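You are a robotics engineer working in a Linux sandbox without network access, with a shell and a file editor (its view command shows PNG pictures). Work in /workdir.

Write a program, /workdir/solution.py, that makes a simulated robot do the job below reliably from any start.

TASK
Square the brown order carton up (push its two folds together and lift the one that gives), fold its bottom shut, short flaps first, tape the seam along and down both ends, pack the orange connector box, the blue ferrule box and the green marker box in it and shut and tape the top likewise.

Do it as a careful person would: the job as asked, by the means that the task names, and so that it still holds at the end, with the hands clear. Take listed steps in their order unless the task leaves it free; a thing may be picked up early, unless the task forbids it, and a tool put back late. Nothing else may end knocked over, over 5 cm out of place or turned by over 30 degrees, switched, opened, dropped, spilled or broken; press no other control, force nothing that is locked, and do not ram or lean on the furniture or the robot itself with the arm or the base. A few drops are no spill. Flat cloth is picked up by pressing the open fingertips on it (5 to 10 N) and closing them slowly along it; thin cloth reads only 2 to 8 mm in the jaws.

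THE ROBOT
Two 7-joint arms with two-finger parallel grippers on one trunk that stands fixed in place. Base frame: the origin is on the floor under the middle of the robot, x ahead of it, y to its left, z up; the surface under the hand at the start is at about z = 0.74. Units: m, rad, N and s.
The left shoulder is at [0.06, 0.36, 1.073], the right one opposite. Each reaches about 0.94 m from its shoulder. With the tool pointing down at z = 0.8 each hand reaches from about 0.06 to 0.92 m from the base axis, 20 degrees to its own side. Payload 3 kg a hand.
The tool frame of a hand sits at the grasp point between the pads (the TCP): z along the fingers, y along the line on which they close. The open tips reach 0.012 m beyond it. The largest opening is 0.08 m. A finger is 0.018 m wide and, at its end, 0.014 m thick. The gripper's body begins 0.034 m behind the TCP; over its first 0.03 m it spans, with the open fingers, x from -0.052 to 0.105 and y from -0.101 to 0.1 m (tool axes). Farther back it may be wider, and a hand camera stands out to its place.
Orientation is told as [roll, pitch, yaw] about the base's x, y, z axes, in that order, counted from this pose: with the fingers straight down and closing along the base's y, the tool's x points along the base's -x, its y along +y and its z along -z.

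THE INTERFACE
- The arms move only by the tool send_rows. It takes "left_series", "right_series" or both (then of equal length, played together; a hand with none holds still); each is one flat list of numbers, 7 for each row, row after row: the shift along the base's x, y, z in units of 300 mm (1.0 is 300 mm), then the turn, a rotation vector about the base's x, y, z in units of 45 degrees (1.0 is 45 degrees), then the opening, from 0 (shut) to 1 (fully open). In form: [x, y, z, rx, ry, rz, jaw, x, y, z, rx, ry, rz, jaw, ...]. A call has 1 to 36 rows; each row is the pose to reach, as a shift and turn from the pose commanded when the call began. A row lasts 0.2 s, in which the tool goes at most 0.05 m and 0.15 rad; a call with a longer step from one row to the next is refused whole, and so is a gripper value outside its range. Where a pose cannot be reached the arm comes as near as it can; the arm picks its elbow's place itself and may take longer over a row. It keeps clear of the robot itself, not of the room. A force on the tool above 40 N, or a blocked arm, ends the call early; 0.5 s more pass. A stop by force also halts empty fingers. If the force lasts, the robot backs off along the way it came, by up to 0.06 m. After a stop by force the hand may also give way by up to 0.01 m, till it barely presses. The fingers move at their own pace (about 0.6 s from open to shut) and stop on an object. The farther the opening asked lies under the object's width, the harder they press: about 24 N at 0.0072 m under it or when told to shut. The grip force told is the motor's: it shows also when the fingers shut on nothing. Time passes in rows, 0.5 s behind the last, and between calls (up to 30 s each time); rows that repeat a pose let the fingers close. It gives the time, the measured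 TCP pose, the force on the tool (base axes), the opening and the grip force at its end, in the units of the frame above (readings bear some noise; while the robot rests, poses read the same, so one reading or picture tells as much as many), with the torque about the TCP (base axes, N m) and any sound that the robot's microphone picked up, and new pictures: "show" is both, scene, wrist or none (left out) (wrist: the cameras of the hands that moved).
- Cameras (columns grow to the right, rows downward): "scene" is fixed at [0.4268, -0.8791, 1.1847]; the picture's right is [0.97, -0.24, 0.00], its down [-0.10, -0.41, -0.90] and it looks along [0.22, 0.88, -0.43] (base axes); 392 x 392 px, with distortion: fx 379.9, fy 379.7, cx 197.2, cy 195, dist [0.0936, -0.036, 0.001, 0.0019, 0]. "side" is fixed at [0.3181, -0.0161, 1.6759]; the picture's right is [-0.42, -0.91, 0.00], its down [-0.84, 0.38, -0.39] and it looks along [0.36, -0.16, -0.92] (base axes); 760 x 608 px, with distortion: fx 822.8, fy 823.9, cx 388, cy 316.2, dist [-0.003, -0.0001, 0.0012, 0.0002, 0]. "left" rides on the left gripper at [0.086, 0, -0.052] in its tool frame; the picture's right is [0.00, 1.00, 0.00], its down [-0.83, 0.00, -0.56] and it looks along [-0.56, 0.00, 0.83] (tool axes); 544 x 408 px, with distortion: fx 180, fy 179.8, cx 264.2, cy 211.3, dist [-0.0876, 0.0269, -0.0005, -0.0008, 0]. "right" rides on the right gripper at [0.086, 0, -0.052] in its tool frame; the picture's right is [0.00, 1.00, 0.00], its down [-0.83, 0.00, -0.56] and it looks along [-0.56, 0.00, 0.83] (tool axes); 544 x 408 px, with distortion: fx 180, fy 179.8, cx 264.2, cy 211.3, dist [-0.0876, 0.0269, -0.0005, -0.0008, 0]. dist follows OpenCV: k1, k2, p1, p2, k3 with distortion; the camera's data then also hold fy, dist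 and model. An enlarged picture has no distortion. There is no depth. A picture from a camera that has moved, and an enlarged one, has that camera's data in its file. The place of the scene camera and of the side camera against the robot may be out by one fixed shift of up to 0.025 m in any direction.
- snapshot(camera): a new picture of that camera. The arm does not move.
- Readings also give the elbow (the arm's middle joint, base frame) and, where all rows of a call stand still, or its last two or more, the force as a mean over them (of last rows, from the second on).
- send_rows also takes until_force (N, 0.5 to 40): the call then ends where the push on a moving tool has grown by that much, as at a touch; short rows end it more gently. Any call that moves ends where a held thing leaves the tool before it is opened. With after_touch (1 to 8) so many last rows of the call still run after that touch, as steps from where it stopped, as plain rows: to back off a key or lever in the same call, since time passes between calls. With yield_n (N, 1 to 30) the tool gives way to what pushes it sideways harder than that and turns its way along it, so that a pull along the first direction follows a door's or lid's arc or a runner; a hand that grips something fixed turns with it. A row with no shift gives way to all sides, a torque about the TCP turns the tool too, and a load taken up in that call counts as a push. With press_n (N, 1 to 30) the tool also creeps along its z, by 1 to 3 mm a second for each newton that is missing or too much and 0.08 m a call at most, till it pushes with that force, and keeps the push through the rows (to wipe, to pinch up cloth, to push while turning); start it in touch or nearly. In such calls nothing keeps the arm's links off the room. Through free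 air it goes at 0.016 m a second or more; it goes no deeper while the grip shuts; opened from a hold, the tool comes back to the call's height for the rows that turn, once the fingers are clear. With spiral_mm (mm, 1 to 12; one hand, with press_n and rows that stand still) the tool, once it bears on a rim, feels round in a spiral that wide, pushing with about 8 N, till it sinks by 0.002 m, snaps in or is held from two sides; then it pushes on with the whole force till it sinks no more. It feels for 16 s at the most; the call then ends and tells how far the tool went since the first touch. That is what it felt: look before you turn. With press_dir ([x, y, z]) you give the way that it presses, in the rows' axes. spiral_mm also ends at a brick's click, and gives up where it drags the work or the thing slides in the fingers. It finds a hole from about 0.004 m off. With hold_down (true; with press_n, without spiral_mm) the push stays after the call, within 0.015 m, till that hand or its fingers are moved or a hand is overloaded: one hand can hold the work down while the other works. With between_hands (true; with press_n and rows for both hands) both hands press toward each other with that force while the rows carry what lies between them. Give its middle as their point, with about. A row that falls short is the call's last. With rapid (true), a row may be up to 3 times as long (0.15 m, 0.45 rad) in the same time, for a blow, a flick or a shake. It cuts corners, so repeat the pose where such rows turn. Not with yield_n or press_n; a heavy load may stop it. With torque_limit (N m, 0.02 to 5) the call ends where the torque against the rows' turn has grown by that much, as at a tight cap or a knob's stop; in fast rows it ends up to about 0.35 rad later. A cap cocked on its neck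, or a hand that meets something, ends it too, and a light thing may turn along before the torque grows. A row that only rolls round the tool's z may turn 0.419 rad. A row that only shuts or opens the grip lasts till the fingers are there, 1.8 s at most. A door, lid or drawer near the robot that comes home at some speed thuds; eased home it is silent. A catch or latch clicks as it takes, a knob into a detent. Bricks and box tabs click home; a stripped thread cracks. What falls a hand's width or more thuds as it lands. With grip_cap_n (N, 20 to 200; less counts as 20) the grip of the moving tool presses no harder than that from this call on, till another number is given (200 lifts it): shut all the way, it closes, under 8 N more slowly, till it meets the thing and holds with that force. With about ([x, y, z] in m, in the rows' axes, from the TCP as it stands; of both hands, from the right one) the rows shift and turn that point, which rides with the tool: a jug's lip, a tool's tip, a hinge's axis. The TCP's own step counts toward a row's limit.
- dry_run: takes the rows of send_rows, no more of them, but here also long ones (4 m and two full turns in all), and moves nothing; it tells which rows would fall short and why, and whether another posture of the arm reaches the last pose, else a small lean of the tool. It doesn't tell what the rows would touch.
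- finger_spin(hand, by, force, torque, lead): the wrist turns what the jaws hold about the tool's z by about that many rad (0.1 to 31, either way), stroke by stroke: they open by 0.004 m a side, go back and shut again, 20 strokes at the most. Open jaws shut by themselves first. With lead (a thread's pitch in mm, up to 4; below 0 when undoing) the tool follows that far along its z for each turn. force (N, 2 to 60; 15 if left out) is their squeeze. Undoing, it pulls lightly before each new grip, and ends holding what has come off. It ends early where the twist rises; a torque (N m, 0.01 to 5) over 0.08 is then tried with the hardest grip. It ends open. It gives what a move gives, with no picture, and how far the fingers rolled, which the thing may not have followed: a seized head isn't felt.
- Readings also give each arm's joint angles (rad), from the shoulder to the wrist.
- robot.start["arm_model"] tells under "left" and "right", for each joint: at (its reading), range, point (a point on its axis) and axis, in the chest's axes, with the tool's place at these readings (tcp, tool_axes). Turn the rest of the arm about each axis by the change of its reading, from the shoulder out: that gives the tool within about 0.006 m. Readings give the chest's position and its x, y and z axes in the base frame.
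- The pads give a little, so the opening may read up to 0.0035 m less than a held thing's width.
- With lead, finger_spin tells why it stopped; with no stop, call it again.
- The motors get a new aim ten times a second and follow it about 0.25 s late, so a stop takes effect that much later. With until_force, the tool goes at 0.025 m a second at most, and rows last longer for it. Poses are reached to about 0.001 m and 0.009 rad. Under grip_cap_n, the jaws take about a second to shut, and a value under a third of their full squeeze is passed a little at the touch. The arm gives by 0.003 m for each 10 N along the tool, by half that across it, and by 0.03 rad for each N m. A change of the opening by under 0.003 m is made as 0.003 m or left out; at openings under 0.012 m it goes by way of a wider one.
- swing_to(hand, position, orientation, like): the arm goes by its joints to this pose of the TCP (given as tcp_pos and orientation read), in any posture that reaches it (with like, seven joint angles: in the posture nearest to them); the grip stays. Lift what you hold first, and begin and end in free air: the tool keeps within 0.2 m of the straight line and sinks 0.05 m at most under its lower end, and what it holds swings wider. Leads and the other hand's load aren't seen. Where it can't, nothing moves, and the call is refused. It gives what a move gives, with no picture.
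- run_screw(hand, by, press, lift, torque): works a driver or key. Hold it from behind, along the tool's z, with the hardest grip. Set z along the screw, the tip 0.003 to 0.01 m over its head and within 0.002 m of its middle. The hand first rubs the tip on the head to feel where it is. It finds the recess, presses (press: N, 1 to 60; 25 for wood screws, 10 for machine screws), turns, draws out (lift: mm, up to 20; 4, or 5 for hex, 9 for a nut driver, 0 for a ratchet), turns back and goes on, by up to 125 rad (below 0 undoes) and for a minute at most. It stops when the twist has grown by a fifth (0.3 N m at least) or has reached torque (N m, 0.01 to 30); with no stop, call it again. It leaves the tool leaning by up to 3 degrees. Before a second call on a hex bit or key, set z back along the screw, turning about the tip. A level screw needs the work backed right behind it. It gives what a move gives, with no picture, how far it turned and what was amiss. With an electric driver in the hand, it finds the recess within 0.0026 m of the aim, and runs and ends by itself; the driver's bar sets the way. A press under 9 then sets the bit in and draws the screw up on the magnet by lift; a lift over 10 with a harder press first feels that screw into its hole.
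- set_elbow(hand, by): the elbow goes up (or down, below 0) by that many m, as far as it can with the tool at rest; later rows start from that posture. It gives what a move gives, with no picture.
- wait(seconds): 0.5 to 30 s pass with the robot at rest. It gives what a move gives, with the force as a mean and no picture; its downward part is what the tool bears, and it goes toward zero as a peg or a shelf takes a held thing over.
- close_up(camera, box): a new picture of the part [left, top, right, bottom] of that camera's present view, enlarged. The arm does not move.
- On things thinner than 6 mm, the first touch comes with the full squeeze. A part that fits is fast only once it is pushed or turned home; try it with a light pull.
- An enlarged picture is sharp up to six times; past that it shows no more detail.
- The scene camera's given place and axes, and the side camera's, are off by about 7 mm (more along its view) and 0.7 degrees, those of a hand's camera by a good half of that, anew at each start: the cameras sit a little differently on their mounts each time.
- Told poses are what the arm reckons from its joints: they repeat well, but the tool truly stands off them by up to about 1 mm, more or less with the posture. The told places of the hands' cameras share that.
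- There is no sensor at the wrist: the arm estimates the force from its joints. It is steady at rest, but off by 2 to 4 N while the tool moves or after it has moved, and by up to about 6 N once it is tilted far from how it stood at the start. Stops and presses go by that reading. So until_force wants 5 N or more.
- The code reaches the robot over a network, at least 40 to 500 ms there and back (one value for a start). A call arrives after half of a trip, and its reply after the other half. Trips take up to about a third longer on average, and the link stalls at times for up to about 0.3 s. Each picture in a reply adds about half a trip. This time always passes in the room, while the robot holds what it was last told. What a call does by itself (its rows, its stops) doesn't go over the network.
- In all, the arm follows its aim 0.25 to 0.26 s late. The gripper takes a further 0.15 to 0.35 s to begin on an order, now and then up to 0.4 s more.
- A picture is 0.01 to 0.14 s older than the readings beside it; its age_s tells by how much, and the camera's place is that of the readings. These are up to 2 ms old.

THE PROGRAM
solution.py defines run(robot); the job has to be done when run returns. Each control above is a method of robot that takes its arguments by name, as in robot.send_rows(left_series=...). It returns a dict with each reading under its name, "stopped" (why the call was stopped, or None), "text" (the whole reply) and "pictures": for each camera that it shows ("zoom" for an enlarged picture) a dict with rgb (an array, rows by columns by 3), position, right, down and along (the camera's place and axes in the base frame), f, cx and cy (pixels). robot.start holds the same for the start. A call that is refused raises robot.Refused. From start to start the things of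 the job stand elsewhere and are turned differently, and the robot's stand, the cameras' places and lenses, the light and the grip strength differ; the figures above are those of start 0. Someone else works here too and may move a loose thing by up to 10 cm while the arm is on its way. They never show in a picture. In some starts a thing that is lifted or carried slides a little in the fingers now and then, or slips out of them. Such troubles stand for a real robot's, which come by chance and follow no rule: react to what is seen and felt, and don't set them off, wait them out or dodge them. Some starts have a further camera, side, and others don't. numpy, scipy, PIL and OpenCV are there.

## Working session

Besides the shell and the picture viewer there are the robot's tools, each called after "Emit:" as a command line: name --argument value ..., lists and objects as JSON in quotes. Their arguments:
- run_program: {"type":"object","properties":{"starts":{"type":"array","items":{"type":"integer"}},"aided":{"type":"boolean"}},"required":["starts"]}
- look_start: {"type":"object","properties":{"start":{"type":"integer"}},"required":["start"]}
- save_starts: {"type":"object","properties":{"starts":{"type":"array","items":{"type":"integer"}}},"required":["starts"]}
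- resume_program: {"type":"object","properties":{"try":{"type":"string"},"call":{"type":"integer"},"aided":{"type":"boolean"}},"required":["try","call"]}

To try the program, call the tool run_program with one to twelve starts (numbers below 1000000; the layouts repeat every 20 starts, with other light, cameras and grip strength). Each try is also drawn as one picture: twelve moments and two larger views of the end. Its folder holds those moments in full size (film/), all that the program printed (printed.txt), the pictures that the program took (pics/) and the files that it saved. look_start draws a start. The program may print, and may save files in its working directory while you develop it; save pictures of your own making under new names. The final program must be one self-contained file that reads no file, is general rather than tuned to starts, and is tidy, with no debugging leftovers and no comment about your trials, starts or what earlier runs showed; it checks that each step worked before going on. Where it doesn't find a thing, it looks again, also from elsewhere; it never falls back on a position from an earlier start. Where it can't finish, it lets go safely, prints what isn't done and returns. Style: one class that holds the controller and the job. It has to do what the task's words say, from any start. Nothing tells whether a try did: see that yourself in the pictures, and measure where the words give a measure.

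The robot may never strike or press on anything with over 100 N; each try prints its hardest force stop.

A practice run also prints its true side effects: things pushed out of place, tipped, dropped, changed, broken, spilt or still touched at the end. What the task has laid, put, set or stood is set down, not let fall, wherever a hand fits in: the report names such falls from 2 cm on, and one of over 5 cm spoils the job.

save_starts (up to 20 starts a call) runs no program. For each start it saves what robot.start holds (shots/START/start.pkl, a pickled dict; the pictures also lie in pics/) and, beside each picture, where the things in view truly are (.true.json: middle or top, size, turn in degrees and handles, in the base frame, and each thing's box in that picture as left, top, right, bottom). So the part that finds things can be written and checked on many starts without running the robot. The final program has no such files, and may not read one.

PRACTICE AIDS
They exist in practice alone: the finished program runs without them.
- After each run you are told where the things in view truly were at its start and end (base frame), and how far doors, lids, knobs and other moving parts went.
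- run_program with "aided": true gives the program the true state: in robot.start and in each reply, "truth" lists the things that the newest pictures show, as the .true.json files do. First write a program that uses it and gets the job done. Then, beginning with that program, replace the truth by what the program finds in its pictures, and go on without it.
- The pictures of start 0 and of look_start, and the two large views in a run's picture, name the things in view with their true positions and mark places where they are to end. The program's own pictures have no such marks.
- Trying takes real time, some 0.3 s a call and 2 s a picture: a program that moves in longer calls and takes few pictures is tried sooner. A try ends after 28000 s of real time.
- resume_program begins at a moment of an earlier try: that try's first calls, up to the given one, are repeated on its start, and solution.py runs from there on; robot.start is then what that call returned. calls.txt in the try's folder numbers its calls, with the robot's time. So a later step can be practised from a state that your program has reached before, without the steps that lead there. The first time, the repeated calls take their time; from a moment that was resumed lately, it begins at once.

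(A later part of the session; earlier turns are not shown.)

```bash
cd /workdir; for d in runs/049*; do echo == $d; grep 'DROP\|HOME\|FAILED\|no drop\|Traceback\|left the tool\|^{' $d/log.txt | sed 's/  */ /g; s/stopped in/\n/' | grep -v '^ row' | cut -c1-150 | tr '\n' ';'; echo; done
```

```text
== runs/049_start0
#20 t32 carry_box<park_box |l p[0.661 0.263 0.816] e[-59.4 -62.3 -39.9] w0.0 g18 M[0. 0. 0.] ;FAILED lost sight of what the right hand was to take;{'name': 'blue tape gun', 'centre': [0.618, 0.024, 0.79], 'size': [0.307, 0.125, 0.058], 'yaw': -168.0, 'tilt': 90, 'foot_top_z': [0.68, 0.901], 'hand;
== runs/049_start1
#13 t22 carry_box<park_box |l p[0.793 0.307 0.812] e[ -6.6 -17.6 -39.8] w0.0 g31 M[ 0. 0. -0.] ;DROP 0 out 16 -> [0.44, -0.146, 0.769] -14.0 0 seen 1;HOME 100;FAILED lost sight of what the right hand was to take;{'name': 'blue tape gun', 'centre': [0.359, -0.017, 0.784], 'size': [0.307, 0.125, 0.058], 'yaw': 0.0, 'tilt': 90, 'foot_top_z': [0.653, 0.914], 'hand;
== runs/049_start14
DROP 0 out 10 -> [0.489, -0.281, 0.769] -12.0 0 seen 1;HOME 93;FAILED lost sight of what the right hand was to take;{'name': 'blue tape gun', 'centre': [0.787, 0.024, 0.79], 'size': [0.307, 0.125, 0.058], 'yaw': -163.0, 'tilt': 90, 'foot_top_z': [0.678, 0.902], 'han;
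== runs/049_start16
#27 t47 carry_box<park_box |l p[0.421 0.16 0.82 ] e[-218.8 -164.8 -40.4] w0.0 g16 M[-0.2 0. 0.1] ;#85 t188 <module><_run_code |r p[ 0.4 -0.549 0.835] e[ -39.2 -656.3 -312. ] w0.0 g22 M[ 0.1 -0.1 0.1] ;DROP 0 out 18 -> [0.423, -0.624, 0.769] 14.0 0 seen 1;HOME 93;DROP 1 out 18 -> [0.478, -0.002, 0.767] 2.0 176 seen -1;FAILED ;{'name': 'blue tape gun', 'centre': [0.48, -0.022, 0.767], 'size': [0.307, 0.125, 0.058], 'yaw': 18.0, 'tilt': 176, 'foot_top_z': [0.727, 0.808], 'han;
== runs/049_start19
FAILED lost sight of what the right hand was to take;{'name': 'blue tape gun', 'centre': [0.616, 0.026, 0.789], 'size': [0.307, 0.125, 0.058], 'yaw': -163.0, 'tilt': 90, 'foot_top_z': [0.676, 0.903], 'ha;
== runs/049_start3
FAILED lost sight of what the right hand was to take;{'name': 'blue tape gun', 'centre': [0.483, -0.324, 0.767], 'size': [0.307, 0.125, 0.058], 'yaw': -145.0, 'tilt': 176, 'foot_top_z': [0.727, 0.808], ';
== runs/049_start6
FAILED lost sight of what the right hand was to take;{'name': 'blue tape gun', 'centre': [0.589, 0.005, 0.789], 'size': [0.307, 0.125, 0.058], 'yaw': -153.0, 'tilt': 90, 'foot_top_z': [0.676, 0.903], 'ha;
== runs/049_start9
DROP 0 out 16 -> [0.316, -0.114, 0.769] -38.0 0 seen 1;HOME 92;FAILED lost sight of what the right hand was to take;{'name': 'blue tape gun', 'centre': [0.642, 0.033, 0.769], 'size': [0.307, 0.125, 0.058], 'yaw': -157.0, 'tilt': 0, 'foot_top_z': [0.74, 0.798], 'hand;
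```

```bash
cd /workdir; ls; wc -l src/*.py; cat mkf.sh; cat mkt.sh
```

```text
__pycache__
dev
lg
lgs
m.py
m_scene.png
m_side.png
mk.sh
mkf.sh
mkt.sh
mont.py
pics
rect.py
runs
shots
solution.py
src
start0
summ.py
v.png
v2.png
vw
  113 src/ctrl.py
  103 src/head.py
  526 src/job.py
  127 src/look.py
  207 src/see.py
  117 src/truth.py
 1193 total
#!/bin/bash
cd /workdir; cat src/head.py src/see.py src/ctrl.py src/look.py src/job.py > solution.py; python3 -m py_compile solution.py
#!/bin/bash
cd /workdir; ./mk.sh src/head.py src/see.py src/ctrl.py src/look.py src/job.py src/truth.py "$@"
```

```bash
cd /workdir; cat src/head.py src/ctrl.py
```

```text
"""Squares a folding carton up, tapes its bottom, packs three boxes into it and tapes its top.

Everything is found in the pictures of the two hand cameras, by fitting shape models to them.
Lengths are in metres and angles in degrees, in the robot's base frame.
"""
from contextlib import contextmanager, suppress
from functools import partial
from itertools import product

import cv2
import numpy as np
from scipy.spatial.transform import Rotation

HANDS = ('left', 'right')
X, Y, Z = np.eye(3)
TABLE = 0.74
FAST, BRISK, EASY, SLOW, CREEP = 0.048, 0.03, 0.016, 0.009, 0.005    # way of the tool in one row
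ROW_TURN = 0.145                                                     # turn in one row (rad)
OPENING = 0.08

# The carton, from its middle to the middle of its walls' board.
HALF_LONG, HALF_SHORT, FLAP, BOARD = 0.112, 0.082, 0.08, 0.004
DEPTH, EDGE = 0.1, HALF_LONG + BOARD / 2
LEG = 0.046    # how far the tape goes down an end wall
FLAT_HALF, SLOT = np.array([0.19, 0.13]), -0.03
BOXES = {'green marker box': (0.1, 0.048, 0.032),
         'blue ferrule box': (0.08, 0.05, 0.036),
         'orange connector box': (0.09, 0.052, 0.04)}
# In the order of packing: the hand's lean, the place along the carton and the hand's height at letting go.
PACKING = (('green marker box', 30, 0.06, 0.049), ('blue ferrule box', -25, -0.05, 0.053),
           ('orange connector box', 0, 0.003, 0.054))

# The tape gun in its own frame: x from the handle to the nose, z along the roller.
GUN_HALF_WIDTH, HANDLE_WIDTH, ROLLER_RADIUS = 0.029, 0.022, 0.0125
GUN_GRIP = np.array([-0.042, -0.017, -0.002])
ROLL, ROLLER = np.array([0.0364, 0.0093, 0.0]), np.array([0.14, -0.05, 0.0])

# Places that both arms reach well.
FLAT_PLACE = np.array([0.47, 0.02, TABLE])
WORK_PLACE, WORK_HEADING = np.array([0.5, 0.12, TABLE]), 12
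PACK_PLACE = np.array([0.465, 0.11, TABLE])
REST = {'left': np.array([0.45, 0.28, 1.08]), 'right': np.array([0.45, -0.28, 1.08])}
MAKE_WAY, HAND_OVER = np.array([0.44, -0.66, 1.08]), np.array([0.47, -0.18, 1.08])
GUN_WAY, GUN_SPOT = np.array([0.44, -0.25, TABLE + 0.15]), np.array([0.44, -0.26, TABLE])
RIGHT_SHOULDER = np.array([0.06, -0.36, TABLE])
ELBOW_OUT = (-0.2, 0.8, 0.6, 1.5, 0.0, 1.6, -2.5)    # joint angles, the same for either arm
LEVEL_HAND = (0.3, 0.4, -0.2, 2.4, 1.8, 1.4, -0.5)
PARKING = [np.array([x, 0.325, TABLE]) for x in (0.8, 0.72, 0.64)]
LEFT_SIDE, RIGHT_SIDE = (0.52, 0.18), (0.52, -0.5)    # middles of the table that each hand serves
OUTLOOK = {'left': ((0.3, -0.05, 0), (0.7, 0.45, 2)), 'right': ((0.3, -0.65, 0), (0.6, -0.15, 2))}

# How far a guess may be off: a thing's x, y and heading; a camera's place and turn (rad) on its mount.
SPREADS, MOUNT_SPREADS = (0.02, 0.02, 15), (0.002, 0.002, 0.005, 0.004, 0.004, 0.004)


def turn(axis, degrees):
    return Rotation.from_rotvec(np.asarray(axis) * np.radians(degrees)).as_matrix()


def rotvec(rotation):
    return Rotation.from_matrix(rotation).as_rotvec()


def along(heading):
    return turn(Z, heading) @ X


def wrap(angle, period=360):
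    return (angle + period / 2) % period - period / 2


def frame(z, x):
    return np.column_stack([x, np.cross(z, x), z])


def upright(yaw=0):
    """The tool with its fingers down; at yaw 0 they close along y and the camera is behind."""
    return frame(-Z, -along(yaw))


def leaning(toward, lean, camera=-1, down=-Z):
    """The tool with its fingers tipped from `down` to `toward`; camera=1 puts the camera ahead."""
    sin, cos = np.sin(np.radians(lean)), np.cos(np.radians(lean))
    return frame(toward * sin + down * cos, camera * (toward * cos - down * sin))


def to(position=None, rotation=None, jaw=None, pace=FAST):
    """A waypoint; what is left out stays as it was."""
    return position, rotation, jaw, pace


def tip_at(point, rotation, camera=-1, pace=FAST):
    """A waypoint that puts the leading edge of the open fingertips on a point."""
    return to(point - rotation @ (0.009 * camera, 0, 0.012), rotation, 1, pace)


def on_flap(hinge, inward, angle, radius, gap):
    """A point over the outer face of a flap that is folded inward from upright by `angle`."""
    sin, cos = np.sin(np.radians(angle)), np.cos(np.radians(angle))
    return hinge + inward * (radius * sin - gap * cos) + Z * (radius * cos + gap * sin)


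GUN_HOLD = upright(0)    # the tool's axes in the gun's frame


class CartonPacker:
    """Controller and job. A step that fails raises RuntimeError, a slip InterruptedError."""

    def __init__(self, robot):
        self.robot = robot
        self.reading = robot.start
        self.heard = ''
        self.aim = {hand: (*self.pose(hand), 1.0) for hand in HANDS}
        self.failures = RuntimeError, InterruptedError, robot.Refused
        self.mounts = {hand: np.zeros(6) for hand in HANDS}
        self.boxes, self.sizes = {}, dict(BOXES)    # where each box is, and its size as it lies
        self.gun = self.gun_home = self.gun_in_hand = None
        self.gun_side = 1    # -1 if it lies on its wrong face
        self.centre = self.heading = self.height = None    # of the carton
        self.flaps = np.zeros(4)

    # ---------------------------------------------------------------- controller

    def pose(self, hand):
        rotation = Rotation.from_euler('xyz', self.reading[hand + '_orientation']).as_matrix()
        return np.array(self.reading[hand + '_tcp_pos']), rotation @ upright()

    def width(self, hand):
        return self.reading[hand + '_grip_width']

    def adopt_pose(self, hands):
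        """Takes the measured pose for the commanded one, as the robot does after a stop or a press."""
        for hand in hands:
            self.aim[hand] = (*self.pose(hand), self.aim[hand][2])

    def send(self, series, **options):
        self.reading = self.robot.send_rows(**{hand + '_series': rows for hand, rows in series.items()}, **options)
        text, stopped = self.reading['text'], self.reading['stopped']
        self.heard += ' '.join(line for line in text.splitlines() if line.startswith('heard'))
        if stopped or 'press_n' in options or 'out of reach' in text:
            self.adopt_pose(series)
        if stopped and 'left the tool' in stopped:
            raise InterruptedError(stopped)
        if stopped and 'until_force' not in options:
            raise RuntimeError(stopped)

    @staticmethod
    def rows_through(starts, paths):
        """Straight rows through each path's waypoints; all paths pass their n-th waypoint together."""
        now, rows = dict(starts), {key: [] for key in paths}
        for index in range(max(map(len, paths.values()))):
            legs, count = {}, 1
            for key, path in paths.items():
                *goal, pace = path[index] if index < len(path) else to()
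                goal = [old if new is None else new for old, new in zip(now[key], goal)]
                legs[key] = goal[0] - now[key][0], rotvec(goal[1] @ now[key][1].T), goal[2]
                need = max(np.linalg.norm(legs[key][0]) / pace, np.linalg.norm(legs[key][1]) / ROW_TURN)
                count = max(count, int(np.ceil(need - 1e-6)))
            for key, (shift, swing, jaw) in legs.items():
                position, rotation, _ = now[key]
                rows[key] += [(position + shift * part, Rotation.from_rotvec(swing * part).as_matrix() @ rotation, jaw)
                              for part in np.arange(1, count + 1) / count]
                now[key] = rows[key][-1]
        return rows

    @staticmethod
    def as_series(rows, start):
        return [float(number) for position, rotation, jaw in rows
                for number in (*(position - start[0]) / 0.3, *rotvec(rotation @ start[1].T) / (np.pi / 4), jaw)]

    def move(self, left=(), right=(), **options):
        """Leads the hands through their waypoints."""
        paths = {hand: path for hand, path in zip(HANDS, (left, right)) if path}
        self.heard = ''
        while any(paths.values()):
            rows = self.rows_through(self.aim, paths)
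            count = min(36, *map(len, rows.values()))
            for hand in paths:
                turned = [np.linalg.norm(rotvec(row[1] @ self.aim[hand][1].T)) for row in rows[hand][:count]]
                count = next((index for index in range(1, count) if turned[index] > 2.9), count)
            series = {hand: self.as_series(rows[hand][:count], self.aim[hand]) for hand in paths}
            for hand in paths:
                self.aim[hand], paths[hand] = rows[hand][count - 1], [to(*row) for row in rows[hand][count:]]
            self.send(series, **options)

    def reach(self, hand, position):
        """Goes to a position feeling its way; tells whether it got there without a touch."""
        self.move(**{hand: [to(position, pace=EASY)]}, until_force=10)
        return not self.reading['stopped']

    def move_both(self, waypoints, inward, *settings):
        """Mirror-image moves: waypoints(inward, *setting) for the left hand, with -inward for the right."""
        self.move(*([waypoints(side * inward, *setting) for setting in settings] for side in (1, -1)))

    def carry(self, middle, path, force):
        """Carries what is clamped between the hands; the path shifts and turns its middle."""
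        start = (np.zeros(3), np.eye(3), 1.0)
        series = self.as_series(self.rows_through({'middle': start}, {'middle': path})['middle'], start)
        self.send({hand: series for hand in HANDS}, between_hands=True, press_n=force,
                  about=[float(number) for number in middle - self.pose('right')[0]])

    def swing(self, hand, position, rotation, posture):
        """Goes to a pose in free air by the joints, ending near the given posture."""
        self.reading = self.robot.swing_to(
            hand=hand, position=[float(number) for number in position], like=list(posture),
            orientation=[float(number) for number in Rotation.from_matrix(rotation @ upright().T).as_euler('xyz')])
        self.adopt_pose([hand])
        if self.reading['stopped']:
            raise RuntimeError(self.reading['stopped'])

    def untwist(self, *hands):
        """Straight moves slowly wind the upper arm round; this brings the elbow back over the arm."""
        for hand in hands:
            joints = self.reading[hand + '_joint angles']
            if abs(joints[2]) > 0.4:
                self.swing(hand, *self.aim[hand][:2], (joints[0] + joints[2], 0, 0, 2.3, 0, 0.9, joints[6]))
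```

```bash
cd /workdir; cat src/job.py | head -290
```

```text
    # ---------------------------------------------------------------- the small boxes

    def pick_box(self, name, lean, depth):
        """Takes a box across its width with the left hand, looking again on the way down to it."""
        for attempt in range(6):
            centre, heading = self.boxes[name]
            heading = wrap(heading + 75, 180) - 75
            self.move([to(centre + Z * max(0.13, self.aim['left'][0][2] - TABLE), upright(heading), 1), to(centre + Z * 0.13)])
            self.find_box(name)
            (centre, seen), (_, width, height) = self.boxes[name], self.sizes[name]
            grip, jaw = centre + Z * (height - depth), (width + (0.019 if attempt < 3 else 0.009)) / OPENING
            if np.linalg.norm(self.aim['left'][0] - centre - Z * 0.13) > 0.03:
                continue
            self.move([to(grip + Z * (depth + 0.028), leaning(-along(heading + wrap(seen - heading, 180)), lean, 1), jaw)])
            if self.reach('left', grip) and self.box_between_fingers(name):
                self.move([to(jaw=0)])
                if abs(self.width('left') - width) < 0.008:
                    return grip
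            self.move([to(jaw=jaw), to(grip + Z * 0.1)])
        raise RuntimeError('could not take the ' + name)

    def carry_box(self, name, path):
        """Leads the held box along a path and tells whether it stayed in the hand; if not, finds it."""
        try:
            self.move(path)
            return True
        except InterruptedError:
            below = self.aim['left'][0] * (1, 1, 0) + Z * TABLE
            self.move([to(below + Z * 0.3, jaw=1)])
            self.boxes[name] = below, self.boxes[name][1]
            self.find_box(name)
            return False

    def park_box(self, name):
        def room(place):
            return min(np.linalg.norm(place - centre) for other, (centre, _) in self.boxes.items() if other != name)

        grip = self.pick_box(name, 0, 0.011)
        place = next((place for place in PARKING if room(place) > 0.075), max(PARKING, key=room))
        goal = place + Z * (grip[2] - TABLE + 0.001)
        self.boxes[name] = place, -90
        return self.carry_box(name, [to(grip + Z * 0.05), to(goal + Z * 0.05, upright(-90)), to(goal + Z * 0.008),
                                     to(goal, pace=SLOW), to(jaw=0.88), to(goal + Z * 0.09)])

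    def clear_work_place(self):
        for name in sorted(BOXES, key=lambda name: np.linalg.norm(self.boxes[name][0] - PARKING[1])):
            self.repeat(partial(self.park_box, name), 'could not set the %s aside' % name)

    # ---------------------------------------------------------------- squaring up

    def lay_flat_carton(self):
        """Slides the flat carton before the robot, with the fold that gives to the right."""
        def press(inward, part, height, pace):
            spot = turn(Z, swing * part) @ inward
            return to(self.centre + (FLAT_PLACE - self.centre) * part - spot * reach + Z * (height + 0.012),
                      leaning(spot, 0), 0, pace)

        for _ in range(7):
            self.find_flat_carton()
            swing = wrap(-90 - self.heading)
            if abs(swing) < 4 and np.linalg.norm(self.centre - FLAT_PLACE) < 0.02:
                return
            swing = np.clip(swing, -50, 50)
            inward = along(-90 - swing / 2)
            reach = 1 / np.max(np.abs(turn(Z, -self.heading) @ inward)[:2] / (FLAT_HALF - 0.035))
            self.move_both(press, inward, (0, 0.09, FAST), (0, 0.02, FAST), (0, 0.007, CREEP),
                           (0.5, 0.007, EASY), (1, 0.007, EASY), (1, 0.06, FAST))
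            self.centre, self.heading = FLAT_PLACE, self.heading + swing
        raise RuntimeError('could not slide the flat carton into place')

    def square_up(self):
        """Pushes the folds together, lifts the one that gives and folds it past square to tire the creases."""
        self.lay_flat_carton()
        right = along(self.heading)
        floor = self.centre - right * 0.08    # middle of the wall that stays on the table

        def stop(place, height, lean, pace=FAST):
            return tip_at(floor + right * place + Z * height, leaning(right, lean), pace=pace)

        def fold(place, height, lean, pace=FAST):
            return tip_at(floor + right * place + Z * height, leaning(-right, lean), pace=pace)

        def lift(angle, bite, sag, lean, pace=SLOW):
            sin, cos = np.sin(np.radians(angle)), np.cos(np.radians(angle))
            return fold(0.11 + 0.16 * cos - bite, 0.003 + 0.16 * sin - sag, lean, pace)

        self.move([stop(-0.125, 0.06, 0), stop(-0.122, 0.015, 8), stop(-0.122, 0.0037, 8, CREEP),
                   stop(-0.105, 0.0037, 8, 0.003)],
                  [fold(0.285, 0.06, 0), fold(0.282, 0.015, 8), fold(0.282, 0.008, 8), fold(0.263, 0.008, 8)])
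        self.move([to()] * 5 + [stop(-0.108, 0.009, 20), stop(-0.11, 0.015, 33), to()],
                  [lift(8, 0.007, 0, 8), lift(15, 0.005, 0.001, 8), lift(25, 0.002, 0.002, 8), lift(35, 0, 0.003, 8),
                   lift(45, -0.002, 0.004, 8), lift(60, -0.003, 0.005, 0), lift(75, -0.004, 0.006, -8),
                   lift(88, -0.005, 0.006, -17)])
        self.move([stop(-0.2, 0.05, 30), stop(-0.25, 0.18, 10)])
        self.move(right=[*(lift(angle, -0.005, 0.005, -17, 0.012) for angle in (100, 115, 126)),
                         *(lift(angle, -0.012, 0.001, -17, EASY) for angle in (115, 100, 85)),
                         lift(70, -0.012, 0.001, -10, EASY), lift(60, -0.03, -0.04, 0, BRISK)])
        self.centre = floor + right * 0.01
        found = self.fit_carton(self.overlook(self.centre, 0.33), sleeve_model, (60,), (15,))
        return found is not None and found[0] > 45

    # ---------------------------------------------------------------- handling the carton

    def axes(self, height=0.0):
        """The carton's middle at a height, its long axis (away from the robot) and its short one (to the left)."""
        return self.centre + Z * height, along(self.heading), along(self.heading + 90)

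    @staticmethod
    def clamp(axis, inward, middle, half, roll, lean, pace=FAST):
        """A hand lying nearly level against a wall, rolled about the axis between the hands."""
        return tip_at(middle - inward * half, leaning(inward, lean, 1, turn(axis, roll) @ -Z), 1, pace)

    def level_hands(self, axis, middle):
        """Brings both hands, lying nearly level, to either side above a point."""
        for hand, side in zip(HANDS, (1, -1)):
            self.swing(hand, *self.clamp(axis, side * axis, middle + Z * 0.1, 0.19, 45, 65)[:2], LEVEL_HAND)

    def stand_up(self):
        """Squeezes the lying sleeve square and stands it on its top flaps."""
        right = along(self.heading)
        middle, goal = self.centre + Z * 0.09, FLAT_PLACE + (0.03, 0.06, 0.1315)
        shift, clamp = goal - middle, partial(self.clamp, right)
        self.level_hands(right, middle)
        self.move_both(clamp, right, (middle + Z * 0.01, 0.16, 45, 77),
                       (middle, 0.14, 45, 77, EASY), (middle, 0.11, 45, 77, CREEP))
        self.carry(middle, [to(Z * 0.04, pace=EASY), to(Z * 0.08, turn(right, -30), pace=0.02),
                            to(shift / 2 + Z * 0.06, turn(right, -60), pace=0.02),
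                            to(shift + Z * 0.02, turn(right, -90), pace=0.02), to(shift + Z * 0.004, pace=SLOW)], 15)
        self.move_both(clamp, right, (goal, 0.109, -45, 77, 0.003), (goal, 0.122, -45, 77, CREEP),
                       (goal, 0.17, -45, 77), (goal + Z * 0.12, 0.2, -45, 50))
        self.centre, self.heading = on_table((*goal[:2], self.heading + 180))
        self.height = FLAP + DEPTH + 0.0055
        self.find_carton(0, 0)

    def turn_by_flap(self):
        """Takes the carton by its near long flap, which still stands up, and turns it to the work place."""
        def flap(part, rise, pace):
            heading = self.heading + (WORK_HEADING - self.heading) * part
            centre = self.centre + (WORK_PLACE - self.centre) * part
            return to(centre + along(heading + 90) * HALF_SHORT + Z * (self.height + FLAP - 0.022 + rise),
                      upright(heading - 180), pace=pace)

        self.move([to(*flap(0, 0.06, FAST)[:2], 0.6), flap(0, 0, BRISK), to(jaw=0)], [to(REST['right'])])
        turned = self.width('left') > 0.001
        with suppress(InterruptedError):
            if turned:
                self.move([flap(0, 0.003, FAST), *(flap(part, 0.003, EASY) for part in (0.25, 0.5, 0.75, 1)), flap(1, 0, FAST)])
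        self.move([to(jaw=0.6), to(self.aim['left'][0] + Z * 0.06)])
        if turned:
            position, rotation, _ = self.aim['left']
            self.heading = np.degrees(np.arctan2(rotation[1, 0], rotation[0, 0]))
            self.centre = position * (1, 1, 0) + Z * TABLE - along(self.heading + 90) * HALF_SHORT
        self.find_carton(0, 0)
        return np.linalg.norm(self.centre - WORK_PLACE) < 0.035 and abs(self.heading - WORK_HEADING) < 12

    def shift(self):
        """Cages two opposite corners in the open fingers and slides the carton toward the work place and heading."""
        swing = WORK_HEADING - self.heading
        if np.linalg.norm(self.centre - WORK_PLACE) < 0.02 and abs(swing) < 7:
            return True
        swing /= 1 + abs(swing) // 105
        half = np.array([HALF_LONG, HALF_SHORT, 0]) + BOARD / 2

        def cage(signs, part, gap, rise, pace):
            rotation = turn(Z, self.heading + swing * part)
            corner = self.centre + (WORK_PLACE - self.centre) * part + rotation @ (signs * half)
            inward = -rotation @ signs / np.sqrt(2)
            return to(corner + inward * (0.031 - gap) + Z * (self.height - 0.014 + rise), leaning(inward, 0), 1, pace)

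        corners = [np.array([x, y, 0]) for x in (1, -1) for y in (1, -1)]
        leftmost = max(corners, key=lambda signs: Y @ turn(Z, self.heading + swing / 2) @ (signs * half))
        self.move_both(cage, leftmost, (0, 0.016, 0.1, FAST), (0, 0.016, 0, BRISK), (0, 0.001, 0, CREEP),
                       *((part, 0.001, 0, EASY) for part in np.arange(1, 7) / 6), (1, 0.012, 0, SLOW), (1, 0.016, 0.1, FAST))
        self.centre, self.heading = WORK_PLACE, self.heading + swing
        self.find_carton(*self.flaps[:2])
        return False

    def turn_over(self):
        """Rolls the carton onto its far end and on onto its taped bottom."""
        middle, ahead, left = self.axes(0.125)
        right, clamp = -left, partial(self.clamp, -left)

        def roll(middle, goal):
            shift = goal - middle
            self.carry(middle, [to(Z * 0.03, pace=EASY), to(Z * 0.055, turn(right, -30), pace=0.02),
                                to(shift / 2 + Z * 0.058, turn(right, -60), pace=0.02),
                                to(shift + Z * 0.02, turn(right, -90), pace=0.02),
                                to(shift + Z * 0.004, pace=SLOW)], 12)

        self.level_hands(right, middle)
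        self.move_both(clamp, right, (middle, 0.13, 45, 77),
                       (middle, 0.1, 45, 77, EASY), (middle, 0.081, 45, 77, CREEP))
        on_end = PACK_PLACE + Z * 0.1145
        roll(middle, on_end)
        middle, goal = on_end - ahead * 0.012 + Z * 0.015, PACK_PLACE + Z * 0.071 + ahead * 0.015
        self.move_both(clamp, right, (on_end, 0.08, -45, 77, 0.003), (on_end, 0.1, -45, 77, CREEP))
        self.adopt_pose(HANDS)
        self.move_both(clamp, right, (on_end + Z * 0.02, 0.11, -45, 77), (middle + Z * 0.02, 0.11, 22, 77),
                       (middle + Z * 0.02, 0.11, 90, 77), (middle, 0.1, 90, 77, EASY), (middle, 0.081, 90, 77, CREEP))
        roll(middle, goal)
        self.move_both(clamp, right, (goal, 0.08, 0, 77, 0.003), (goal, 0.1, 0, 77, CREEP), (goal, 0.13, 0, 77),
                       (goal + Z * 0.18, 0.19, -30, 50))
        self.centre, self.height = PACK_PLACE, DEPTH + 0.008
        self.find_carton(0, 0)

    # ---------------------------------------------------------------- the flaps

    def long_flap(self, inward, angle, radius, pace=SLOW):
        """A waypoint with both fingertips on the outside of a long flap."""
        hinge, rotation = self.centre + Z * (self.height - 0.0045) - inward * HALF_SHORT, leaning(inward, 40)
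        return to(on_flap(hinge, inward, angle, radius, 0.0135) - rotation[:, 2] * 0.003, rotation, 1, pace)

    def press_long_flaps(self, *approach):
        """Creases both long flaps down; they spring back half way."""
        self.move_both(self.long_flap, -self.axes()[2], *approach, (75, 0.055), (90, 0.055), (90, 0.055),
                       (60, 0.056, 0.02), (30, 0.06, 0.02), (0, 0.13, FAST))
        self.find_carton(90, 43)
        if min(self.flaps[::2]) < 50 or min(self.flaps[1::2]) < 20:
            raise RuntimeError('the flaps do not stay folded')

    def fold_bottom(self):
        """Folds the short flaps in, so far that they stay down, and then the long flaps over them."""
        def short_flap(inward, angle, radius, lean=12, pace=SLOW):
            fingers = leaning(inward, lean)[:, 2]
            tip = on_flap(self.centre + Z * (self.height - 0.0085) - inward * HALF_LONG, inward, angle, radius, 0.01)
            return to(tip + leaning(inward, lean)[:, 0] * 0.047 - fingers * 0.004,
                      frame(fingers, np.cross(inward, Z)), 1, pace)

        self.move_both(short_flap, -self.axes()[1], (-30, 0.11, 12, FAST), (-15, 0.06, 12, BRISK), (0, 0.06),
                       (30, 0.058), (60, 0.05), (90, 0.045), (110, 0.042), (130, 0.04, 6), (150, 0.037, 3),
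                       (160, 0.035, 0), (168, 0.035, 0), (140, 0.035, 3, EASY), (100, 0.04, 8, EASY),
                       (70, 0.04, 12, EASY), (30, 0.05, 12, BRISK), (0, 0.12, 12, FAST))
        self.press_long_flaps((-15, 0.17, FAST), (-40, 0.12, FAST), (-20, 0.06, BRISK), (0, 0.06), (20, 0.06), (40, 0.058), (60, 0.056))

    def spread_top(self):
        """Bends the top flaps outward, so that a hand gets down to the carton's floor."""
        def inside(half, inward, angle, radius, gap=0.0125, pace=SLOW):
            hinge = self.centre + Z * (self.height - 0.006) - inward * half
            return to(on_flap(hinge, inward, angle, radius, -gap), leaning(inward, 22), 1, pace)

        way = [(0, 0.13, 0.028, FAST), (0, 0.073, 0.028, BRISK), (0, 0.073), (-25, 0.072), (-45, 0.063), (-70, 0.058),
               (-92, 0.058), (-60, 0.06, 0.0125, 0.02), (-30, 0.08, 0.0125, BRISK), (0, 0.15, 0.0125, FAST)]
        _, ahead, left = self.axes()
        self.move_both(partial(inside, HALF_SHORT), -left, *way)
        self.move_both(partial(inside, HALF_LONG), -ahead, *way)
        self.find_carton(-44, -44)
        return max(self.flaps) < -25

    def fold_top(self):
        """Folds the short flaps in and holds them there while the first long flap comes over them."""
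        def short_flap(inward, angle, radius, pace=SLOW):
            hinge = self.centre + Z * (self.height - 0.008) - inward * HALF_LONG
            rotation = leaning(inward, 25, -np.sign(inward[0]))
            return to(on_flap(hinge, inward, angle, radius, 0.0135) - rotation[:, 2] * 0.003, rotation, 1, pace)

        self.move_both(short_flap, -self.axes()[1], (-35, 0.15, FAST), (-52, 0.11, FAST), (-55, 0.075, EASY), (-40, 0.066),
                       (-20, 0.062), (0, 0.06), (30, 0.058), (60, 0.052), (90, 0.047), (118, 0.045),
                       (90, 0.047, EASY), (50, 0.055, EASY), (10, 0.08, BRISK), (-10, 0.15, FAST))
        self.find_carton(56, -44)
        if min(self.flaps[::2]) < 30:
            raise RuntimeError('the short flaps do not stay folded')
        top, _, left = self.axes(self.height)
        hold = top + left * 0.04
        reach = [(-50, 0.15, FAST), (-75, 0.11, FAST)]
        rise = [(-72, 0.062, EASY), (-45, 0.06), (-20, 0.06), (0, 0.06), (20, 0.06), (40, 0.058), (60, 0.056), (72, 0.055)]
        self.move([to(hold + Z * 0.14, frame(-Z, left), 1), to(hold + Z * 0.07), to(hold + Z * 0.006, pace=SLOW)],
                  [self.long_flap(left, *setting) for setting in reach])
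        self.move(right=[self.long_flap(left, *setting) for setting in rise])
        self.move([to(hold + left * 0.015 + Z * 0.1, pace=BRISK), *(self.long_flap(-left, *setting) for setting in reach + rise)])
        self.press_long_flaps()

    # ---------------------------------------------------------------- packing

    def pack_box(self, name, lean, place, height):
        """Sets a box on the carton's floor; the hand leans to clear the end walls."""
        floor, ahead, left = self.axes()
        offset = self.boxes[name][0] - floor
        if abs(offset @ ahead) < HALF_LONG and abs(offset @ left) < HALF_SHORT:
            print('the %s slipped out of the fingers into the carton' % name)
            return True
        grip = self.pick_box(name, 17, 0.002)
        goal = floor + ahead * place + left * 0.005 + Z * (height + self.sizes[name][2] - BOXES[name][2])
        hold = turn(left, -lean) @ leaning(left, 17, 1)
        return self.carry_box(name, [
            to(grip + Z * 0.05), to(grip * (1, 1, 0) + Z * (TABLE + 0.21)), to(goal + Z * 0.16, hold), to(goal + Z * 0.03),
            to(goal + Z * 0.01, pace=SLOW), to(goal, pace=CREEP), *[to(jaw=self.sizes[name][1] / OPENING + 0.11)] * 5,
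            to(goal - hold[:, 2] * 0.02, pace=EASY), to(goal + Z * 0.2)])

    def pack(self):
```

```bash
cd /workdir; cat src/job.py | tail -n +291
```

```text
        self.repeat(self.spread_top, 'the top flaps do not stay spread')
        self.move(right=[to(REST['right'], upright())])
        for name, *setting in PACKING:
            self.repeat(partial(self.pack_box, name, *setting), 'could not pack the ' + name)
        missing = set(BOXES) - self.boxes_inside(self.find_carton(-44, -44))
        if missing:
            raise RuntimeError('not in the carton: ' + ', '.join(missing))

    # ---------------------------------------------------------------- the tape gun

    def gun_grip(self):
        """Where the fingers take the gun as it lies, and the same point in the gun's frame."""
        (centre, heading), grip = self.gun, GUN_GRIP * (1, self.gun_side, 1)
        return centre + turn(Z, heading) @ grip + Z * GUN_HALF_WIDTH, grip

    def over_gun(self, hand):
        """Looks at the gun from above its handle; tells whether it still lies as it did."""
        (centre, heading), side = self.gun, self.gun_side
        self.move(**{hand: [to(self.gun_grip()[0] + Z * 0.17, upright(heading), 1)]})
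        self.find_gun(hand)
        return np.linalg.norm(self.gun[0] - centre) < 0.03 and abs(wrap(self.gun[1] - heading)) < 30 and self.gun_side == side

    def take_gun(self, hand):
        """Takes the gun by its handle; tells whether the hand has it."""
        if not self.over_gun(hand):
            return False
        place, grip = self.gun_grip()
        self.move(**{hand: [to(place + Z * 0.055, upright(self.gun[1]), 0.6)]})
        if self.reach(hand, place) and self.grip_handle(hand, grip):
            self.gun_home = self.gun_home or self.gun
            return True
        self.move(**{hand: [*[to(jaw=0.6)] * 3, to(place + Z * 0.1)]})
        return False

    def grip_handle(self, hand, grip):
        self.move(**{hand: [to(jaw=0)]})
        self.gun_in_hand = grip, GUN_HOLD
        return abs(self.width(hand) - HANDLE_WIDTH) < 0.004

    def gun_at(self, roller, rotation, pace=FAST):
        """A waypoint that brings the gun's roller to a point, with the gun's axes as given."""
        grip, hold = self.gun_in_hand
        return to(roller + rotation @ (grip - ROLLER), rotation @ hold, pace=pace)

    def on_seam(self, place, height, pitch, pace=FAST, aside=0.0):
        """The roller by the seam: `place` counts toward the robot, and at pitch 90 the nose is down."""
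        top, ahead, left = self.axes(self.height)
        nose = turn(left, -pitch) @ -ahead
        return self.gun_at(top - ahead * place - left * aside + Z * height, frame(-left, nose), pace)

    def lay_gun_down(self, hand, centre, heading, *way):
        rotation = turn(Z, heading)
        roller = centre + rotation @ ROLLER + Z * GUN_HALF_WIDTH
        self.move(**{hand: [*way, self.gun_at(roller + Z * 0.03, rotation), self.gun_at(roller + Z * 0.002, rotation, 0.012),
                            *[to(jaw=0.6)] * 3, self.gun_at(roller + Z * 0.12, rotation)]})
        self.gun = centre, heading

    def put_gun_back(self):
        self.lay_gun_down('right', *self.gun_home, to(GUN_WAY, upright(self.gun_home[1])))

    def pass_gun(self):
        """The left hand, which holds the gun from its wrong face, hands it to the right one nose down."""
        grip = HAND_OVER + Z * 0.033
        self.move([to(GUN_WAY, upright(45)), to(HAND_OVER, frame(-Y, Z))])
        self.move(right=[to(grip - Y * 0.2, frame(Y, Z), 0.8), to(grip - Y * 0.06), to(grip, pace=EASY)])
        if not self.grip_handle('right', GUN_GRIP - X * 0.033):
            raise RuntimeError('could not pass the tape gun on')
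        self.move([*[to(jaw=0.8)] * 5, to(HAND_OVER + Y * 0.1, pace=BRISK), to(REST['left'], upright())])
        self.gun_side = 1

    def gun_is_home(self):
        """Tells whether the gun lies as it was found; if not, brings it nearer to that.

        The left hand helps where the gun lies on its wrong face, too near for the right arm or turned away from it.
        """
        place, heading = self.gun_grip()[0], wrap(self.gun[1])
        handy = self.gun_side > 0 and heading > -55 and np.linalg.norm(place - RIGHT_SHOULDER) > 0.31
        hand = 'right' if handy or heading > 40 or place[1] < -0.4 else 'left'
        if hand == 'left':
            self.move(right=[to(MAKE_WAY, upright())])
            self.untwist('right')
        elif not self.over_gun(hand):
            return False
        (centre, heading), home = self.gun, self.gun_home
        if self.gun_side > 0 and np.linalg.norm(centre - home[0]) < 0.025 and abs(wrap(heading - home[1])) < 15:
            return True
        if self.take_gun(hand):
            with self.minding_gun():
                self.move(**{hand: [to(self.aim[hand][0] + Z * 0.03, pace=BRISK)]})
                if (hand, self.gun_side) == ('left', -1):
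                    self.pass_gun()
                    self.put_gun_back()
                else:
                    self.lay_gun_down(hand, *(home if (hand, self.gun_side) == ('right', 1) else (GUN_SPOT, 0)))
        if hand == 'left':
            self.move([to(self.aim[hand][0] * (1, 1, 0) + Z * REST[hand][2]), to(REST[hand], upright())])
            self.untwist(*HANDS)
        return False

    @contextmanager
    def minding_gun(self):
        """If the gun slips out of a hand, takes both hands clear and looks where it fell."""
        try:
            yield
        except InterruptedError as slip:
            below = self.aim['left' if 'left hand' in str(slip) else 'right'][0] * (1, 1, 0) + Z * TABLE
            self.move(*([to(self.aim[hand][0] + (0, side * 0.06, 0.1), jaw=1), to(REST[hand], upright())]
                        for hand, side in zip(HANDS, (1, -1))))
            self.untwist(*HANDS)
            self.gun = below, self.gun[1]
            self.find_gun('right')

    # ---------------------------------------------------------------- taping

    def hold_flaps(self):
        """The left hand presses both long flaps down at the far end, a finger on each."""
        top, ahead, _ = self.axes(self.height)
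        self.swing('left', top + ahead * 0.098 + Z * 0.17, leaning(-ahead, 45), ELBOW_OUT)
        self.move([to(top + ahead * 0.098 + Z * height, None, jaw, pace) for height, jaw, pace in (
            (0.058, 1, FAST), (0.032, 0.85, SLOW), (0.017, 0.7, SLOW), (0.008, 0.6, CREEP))])

    def roller_on_seam(self):
        """Where the roller is, as place and height in the terms of on_seam."""
        top, ahead, _ = self.axes(self.height)
        (position, rotation, _), (grip, hold) = self.aim['right'], self.gun_in_hand
        roller = position + rotation @ hold.T @ (ROLLER - grip)
        return (top - roller) @ ahead, (roller - top)[2]

    def tape_along(self):
        """Rolls tape on from beyond the seam's middle to its near end."""
        lifted, seam, at_first = self.aim['right'][0] + Z * 0.05, self.on_seam, self.handle_in_fingers()
        self.move(right=[to(lifted, pace=BRISK), to(GUN_WAY), seam(0.05, 0.045, 115, aside=0.15), seam(0.02, 0.04, 112)])
        rise, tip = self.handle_in_fingers() - at_first
        self.gun_in_hand = GUN_GRIP - turn(Y, -tip) @ Z * rise, turn(Y, -tip) @ GUN_HOLD
        self.move(right=[seam(-0.025, 0.03, 112, BRISK), seam(-0.025, 0.021, 112, SLOW)])
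        self.move(right=[to()] * 10 + [seam(0.005, 0.021, 97, SLOW), seam(EDGE - 0.009, 0.021, 97, SLOW)],
                  press_n=11, press_dir=[0, 0, -1])
        self.gun_in_hand[0][0] -= self.roller_on_seam()[1] - ROLLER_RADIUS

    def tape_down(self):
        """Leads the tape round the edge and down the near wall while the left hand backs the far one, and cuts it."""
        top, ahead, _ = self.axes(self.height)
        seam = self.on_seam

        def back(gap, height, pace):
            return tip_at(top + ahead * (EDGE + gap) + Z * height, leaning(-ahead, 45), pace=pace)

        def corner(angle, radius):
            sin, cos = np.sin(np.radians(angle)), np.cos(np.radians(angle))
            return seam(EDGE + radius * sin, radius * cos, 97 + 69 * angle / 90, CREEP)

        self.move([to(), back(-0.02, 0.025, EASY), back(0.014, 0.012, EASY), back(0.012, -0.024, EASY),
                   back(0.001, -0.024, CREEP)],
                  [corner(0, 0.013), corner(30, 0.014), corner(60, 0.015), corner(90, 0.016)])
        self.adopt_pose(['right'])
        self.move(right=[seam(EDGE + 0.015, -0.006, 166, CREEP)])
        self.move(right=[to()] * 5 + [seam(EDGE + 0.015, -LEG, 166, 0.004), to()],
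                  press_n=13, press_dir=[float(number) for number in ahead])
        wall = self.roller_on_seam()[0] + 0.003
        for last in (129, 121, 113):
            self.move(right=[*(seam(wall, -LEG, last + more) for more in (16, 8, 0)), to()])
            if 'snap' in self.heard:
                break
        self.move([back(0.015, -0.024, EASY), back(0.015, 0.1, FAST)],
                  [seam(0.15, -LEG, 130, EASY), seam(0.15, 0.01, 105), seam(0.08, 0.02, 120, aside=0.17)])
        self.adopt_pose(HANDS)

    def tape_near_half(self):
        """Lays one strip and puts the gun back; tells whether the strip shows on the seam and the wall."""
        self.repeat(self.shift, 'could not slide the carton into place', 6)
        self.move(right=[to(REST['right'])])
        self.hold_flaps()
        self.repeat(partial(self.take_gun, 'right'), 'could not take the tape gun')
        with self.minding_gun():
            self.tape_along()
            self.tape_down()
            self.put_gun_back()
        self.repeat(self.gun_is_home, 'could not put the tape gun back', 10)
        self.move(right=[to(REST['right'], upright())])
        return self.near_half_taped(self.find_carton(90, 90, back=0.08)[1:])

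    def tape(self):
        """One strip toward each end, with a half turn of the carton between them; they overlap in the middle."""
        for half_turn in (0, 180):
            self.heading += half_turn
            self.repeat(self.tape_near_half, 'the tape does not stick', 6)

    # ---------------------------------------------------------------- the whole job

    @staticmethod
    def repeat(step, complaint, tries=4):
        """Repeats a step till it tells that it has worked."""
        if not any(step() for _ in range(tries)):
            raise RuntimeError(complaint)

    def erect(self):
        self.survey()
        self.clear_work_place()
        self.repeat(self.square_up, 'the carton does not open')
        self.stand_up()
        self.repeat(self.turn_by_flap, 'could not turn the carton to the work place')

    def let_go(self):
        """Sets down what the hands hold and takes them clear."""
        def retreat(position, rotation, _):
            clear = position - rotation[:, 2] * 0.04
            return [*[to(jaw=1)] * 4, to(clear, pace=EASY), to(clear + Z * max(0.0, 1.1 - clear[2]), pace=BRISK)]

        for hand in HANDS:
            with suppress(*self.failures):
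                self.adopt_pose([hand])
                if self.width(hand) > 0.015 and self.reading[hand + '_grasp_force'] > 10:
                    if hand == 'right':
                        self.move(right=[to(self.aim[hand][0] + Z * 0.05, pace=EASY)])
                        self.put_gun_back()
                    else:
                        self.reach(hand, self.aim[hand][0] * (1, 1, 0) + Z * (TABLE + 0.02))
        with suppress(*self.failures):
            self.move(*(retreat(*self.aim[hand]) for hand in HANDS))

    def run(self):
        steps = [('square the carton up', self.erect), ('fold the bottom', self.fold_bottom), ('tape the bottom', self.tape),
                 ('turn the carton over', self.turn_over), ('pack the boxes', self.pack),
                 ('fold the top', self.fold_top), ('tape the top', self.tape)]
        for index, (_, step) in enumerate(steps):
            try:
                step()
            except self.failures as trouble:
                self.let_go()
                print('Stopped: %s. Not done: %s.' % (trouble, ', '.join(name for name, _ in steps[index:])))
                return
        print('The carton is packed and taped.')


def run(robot):
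    CartonPacker(robot).run()
```

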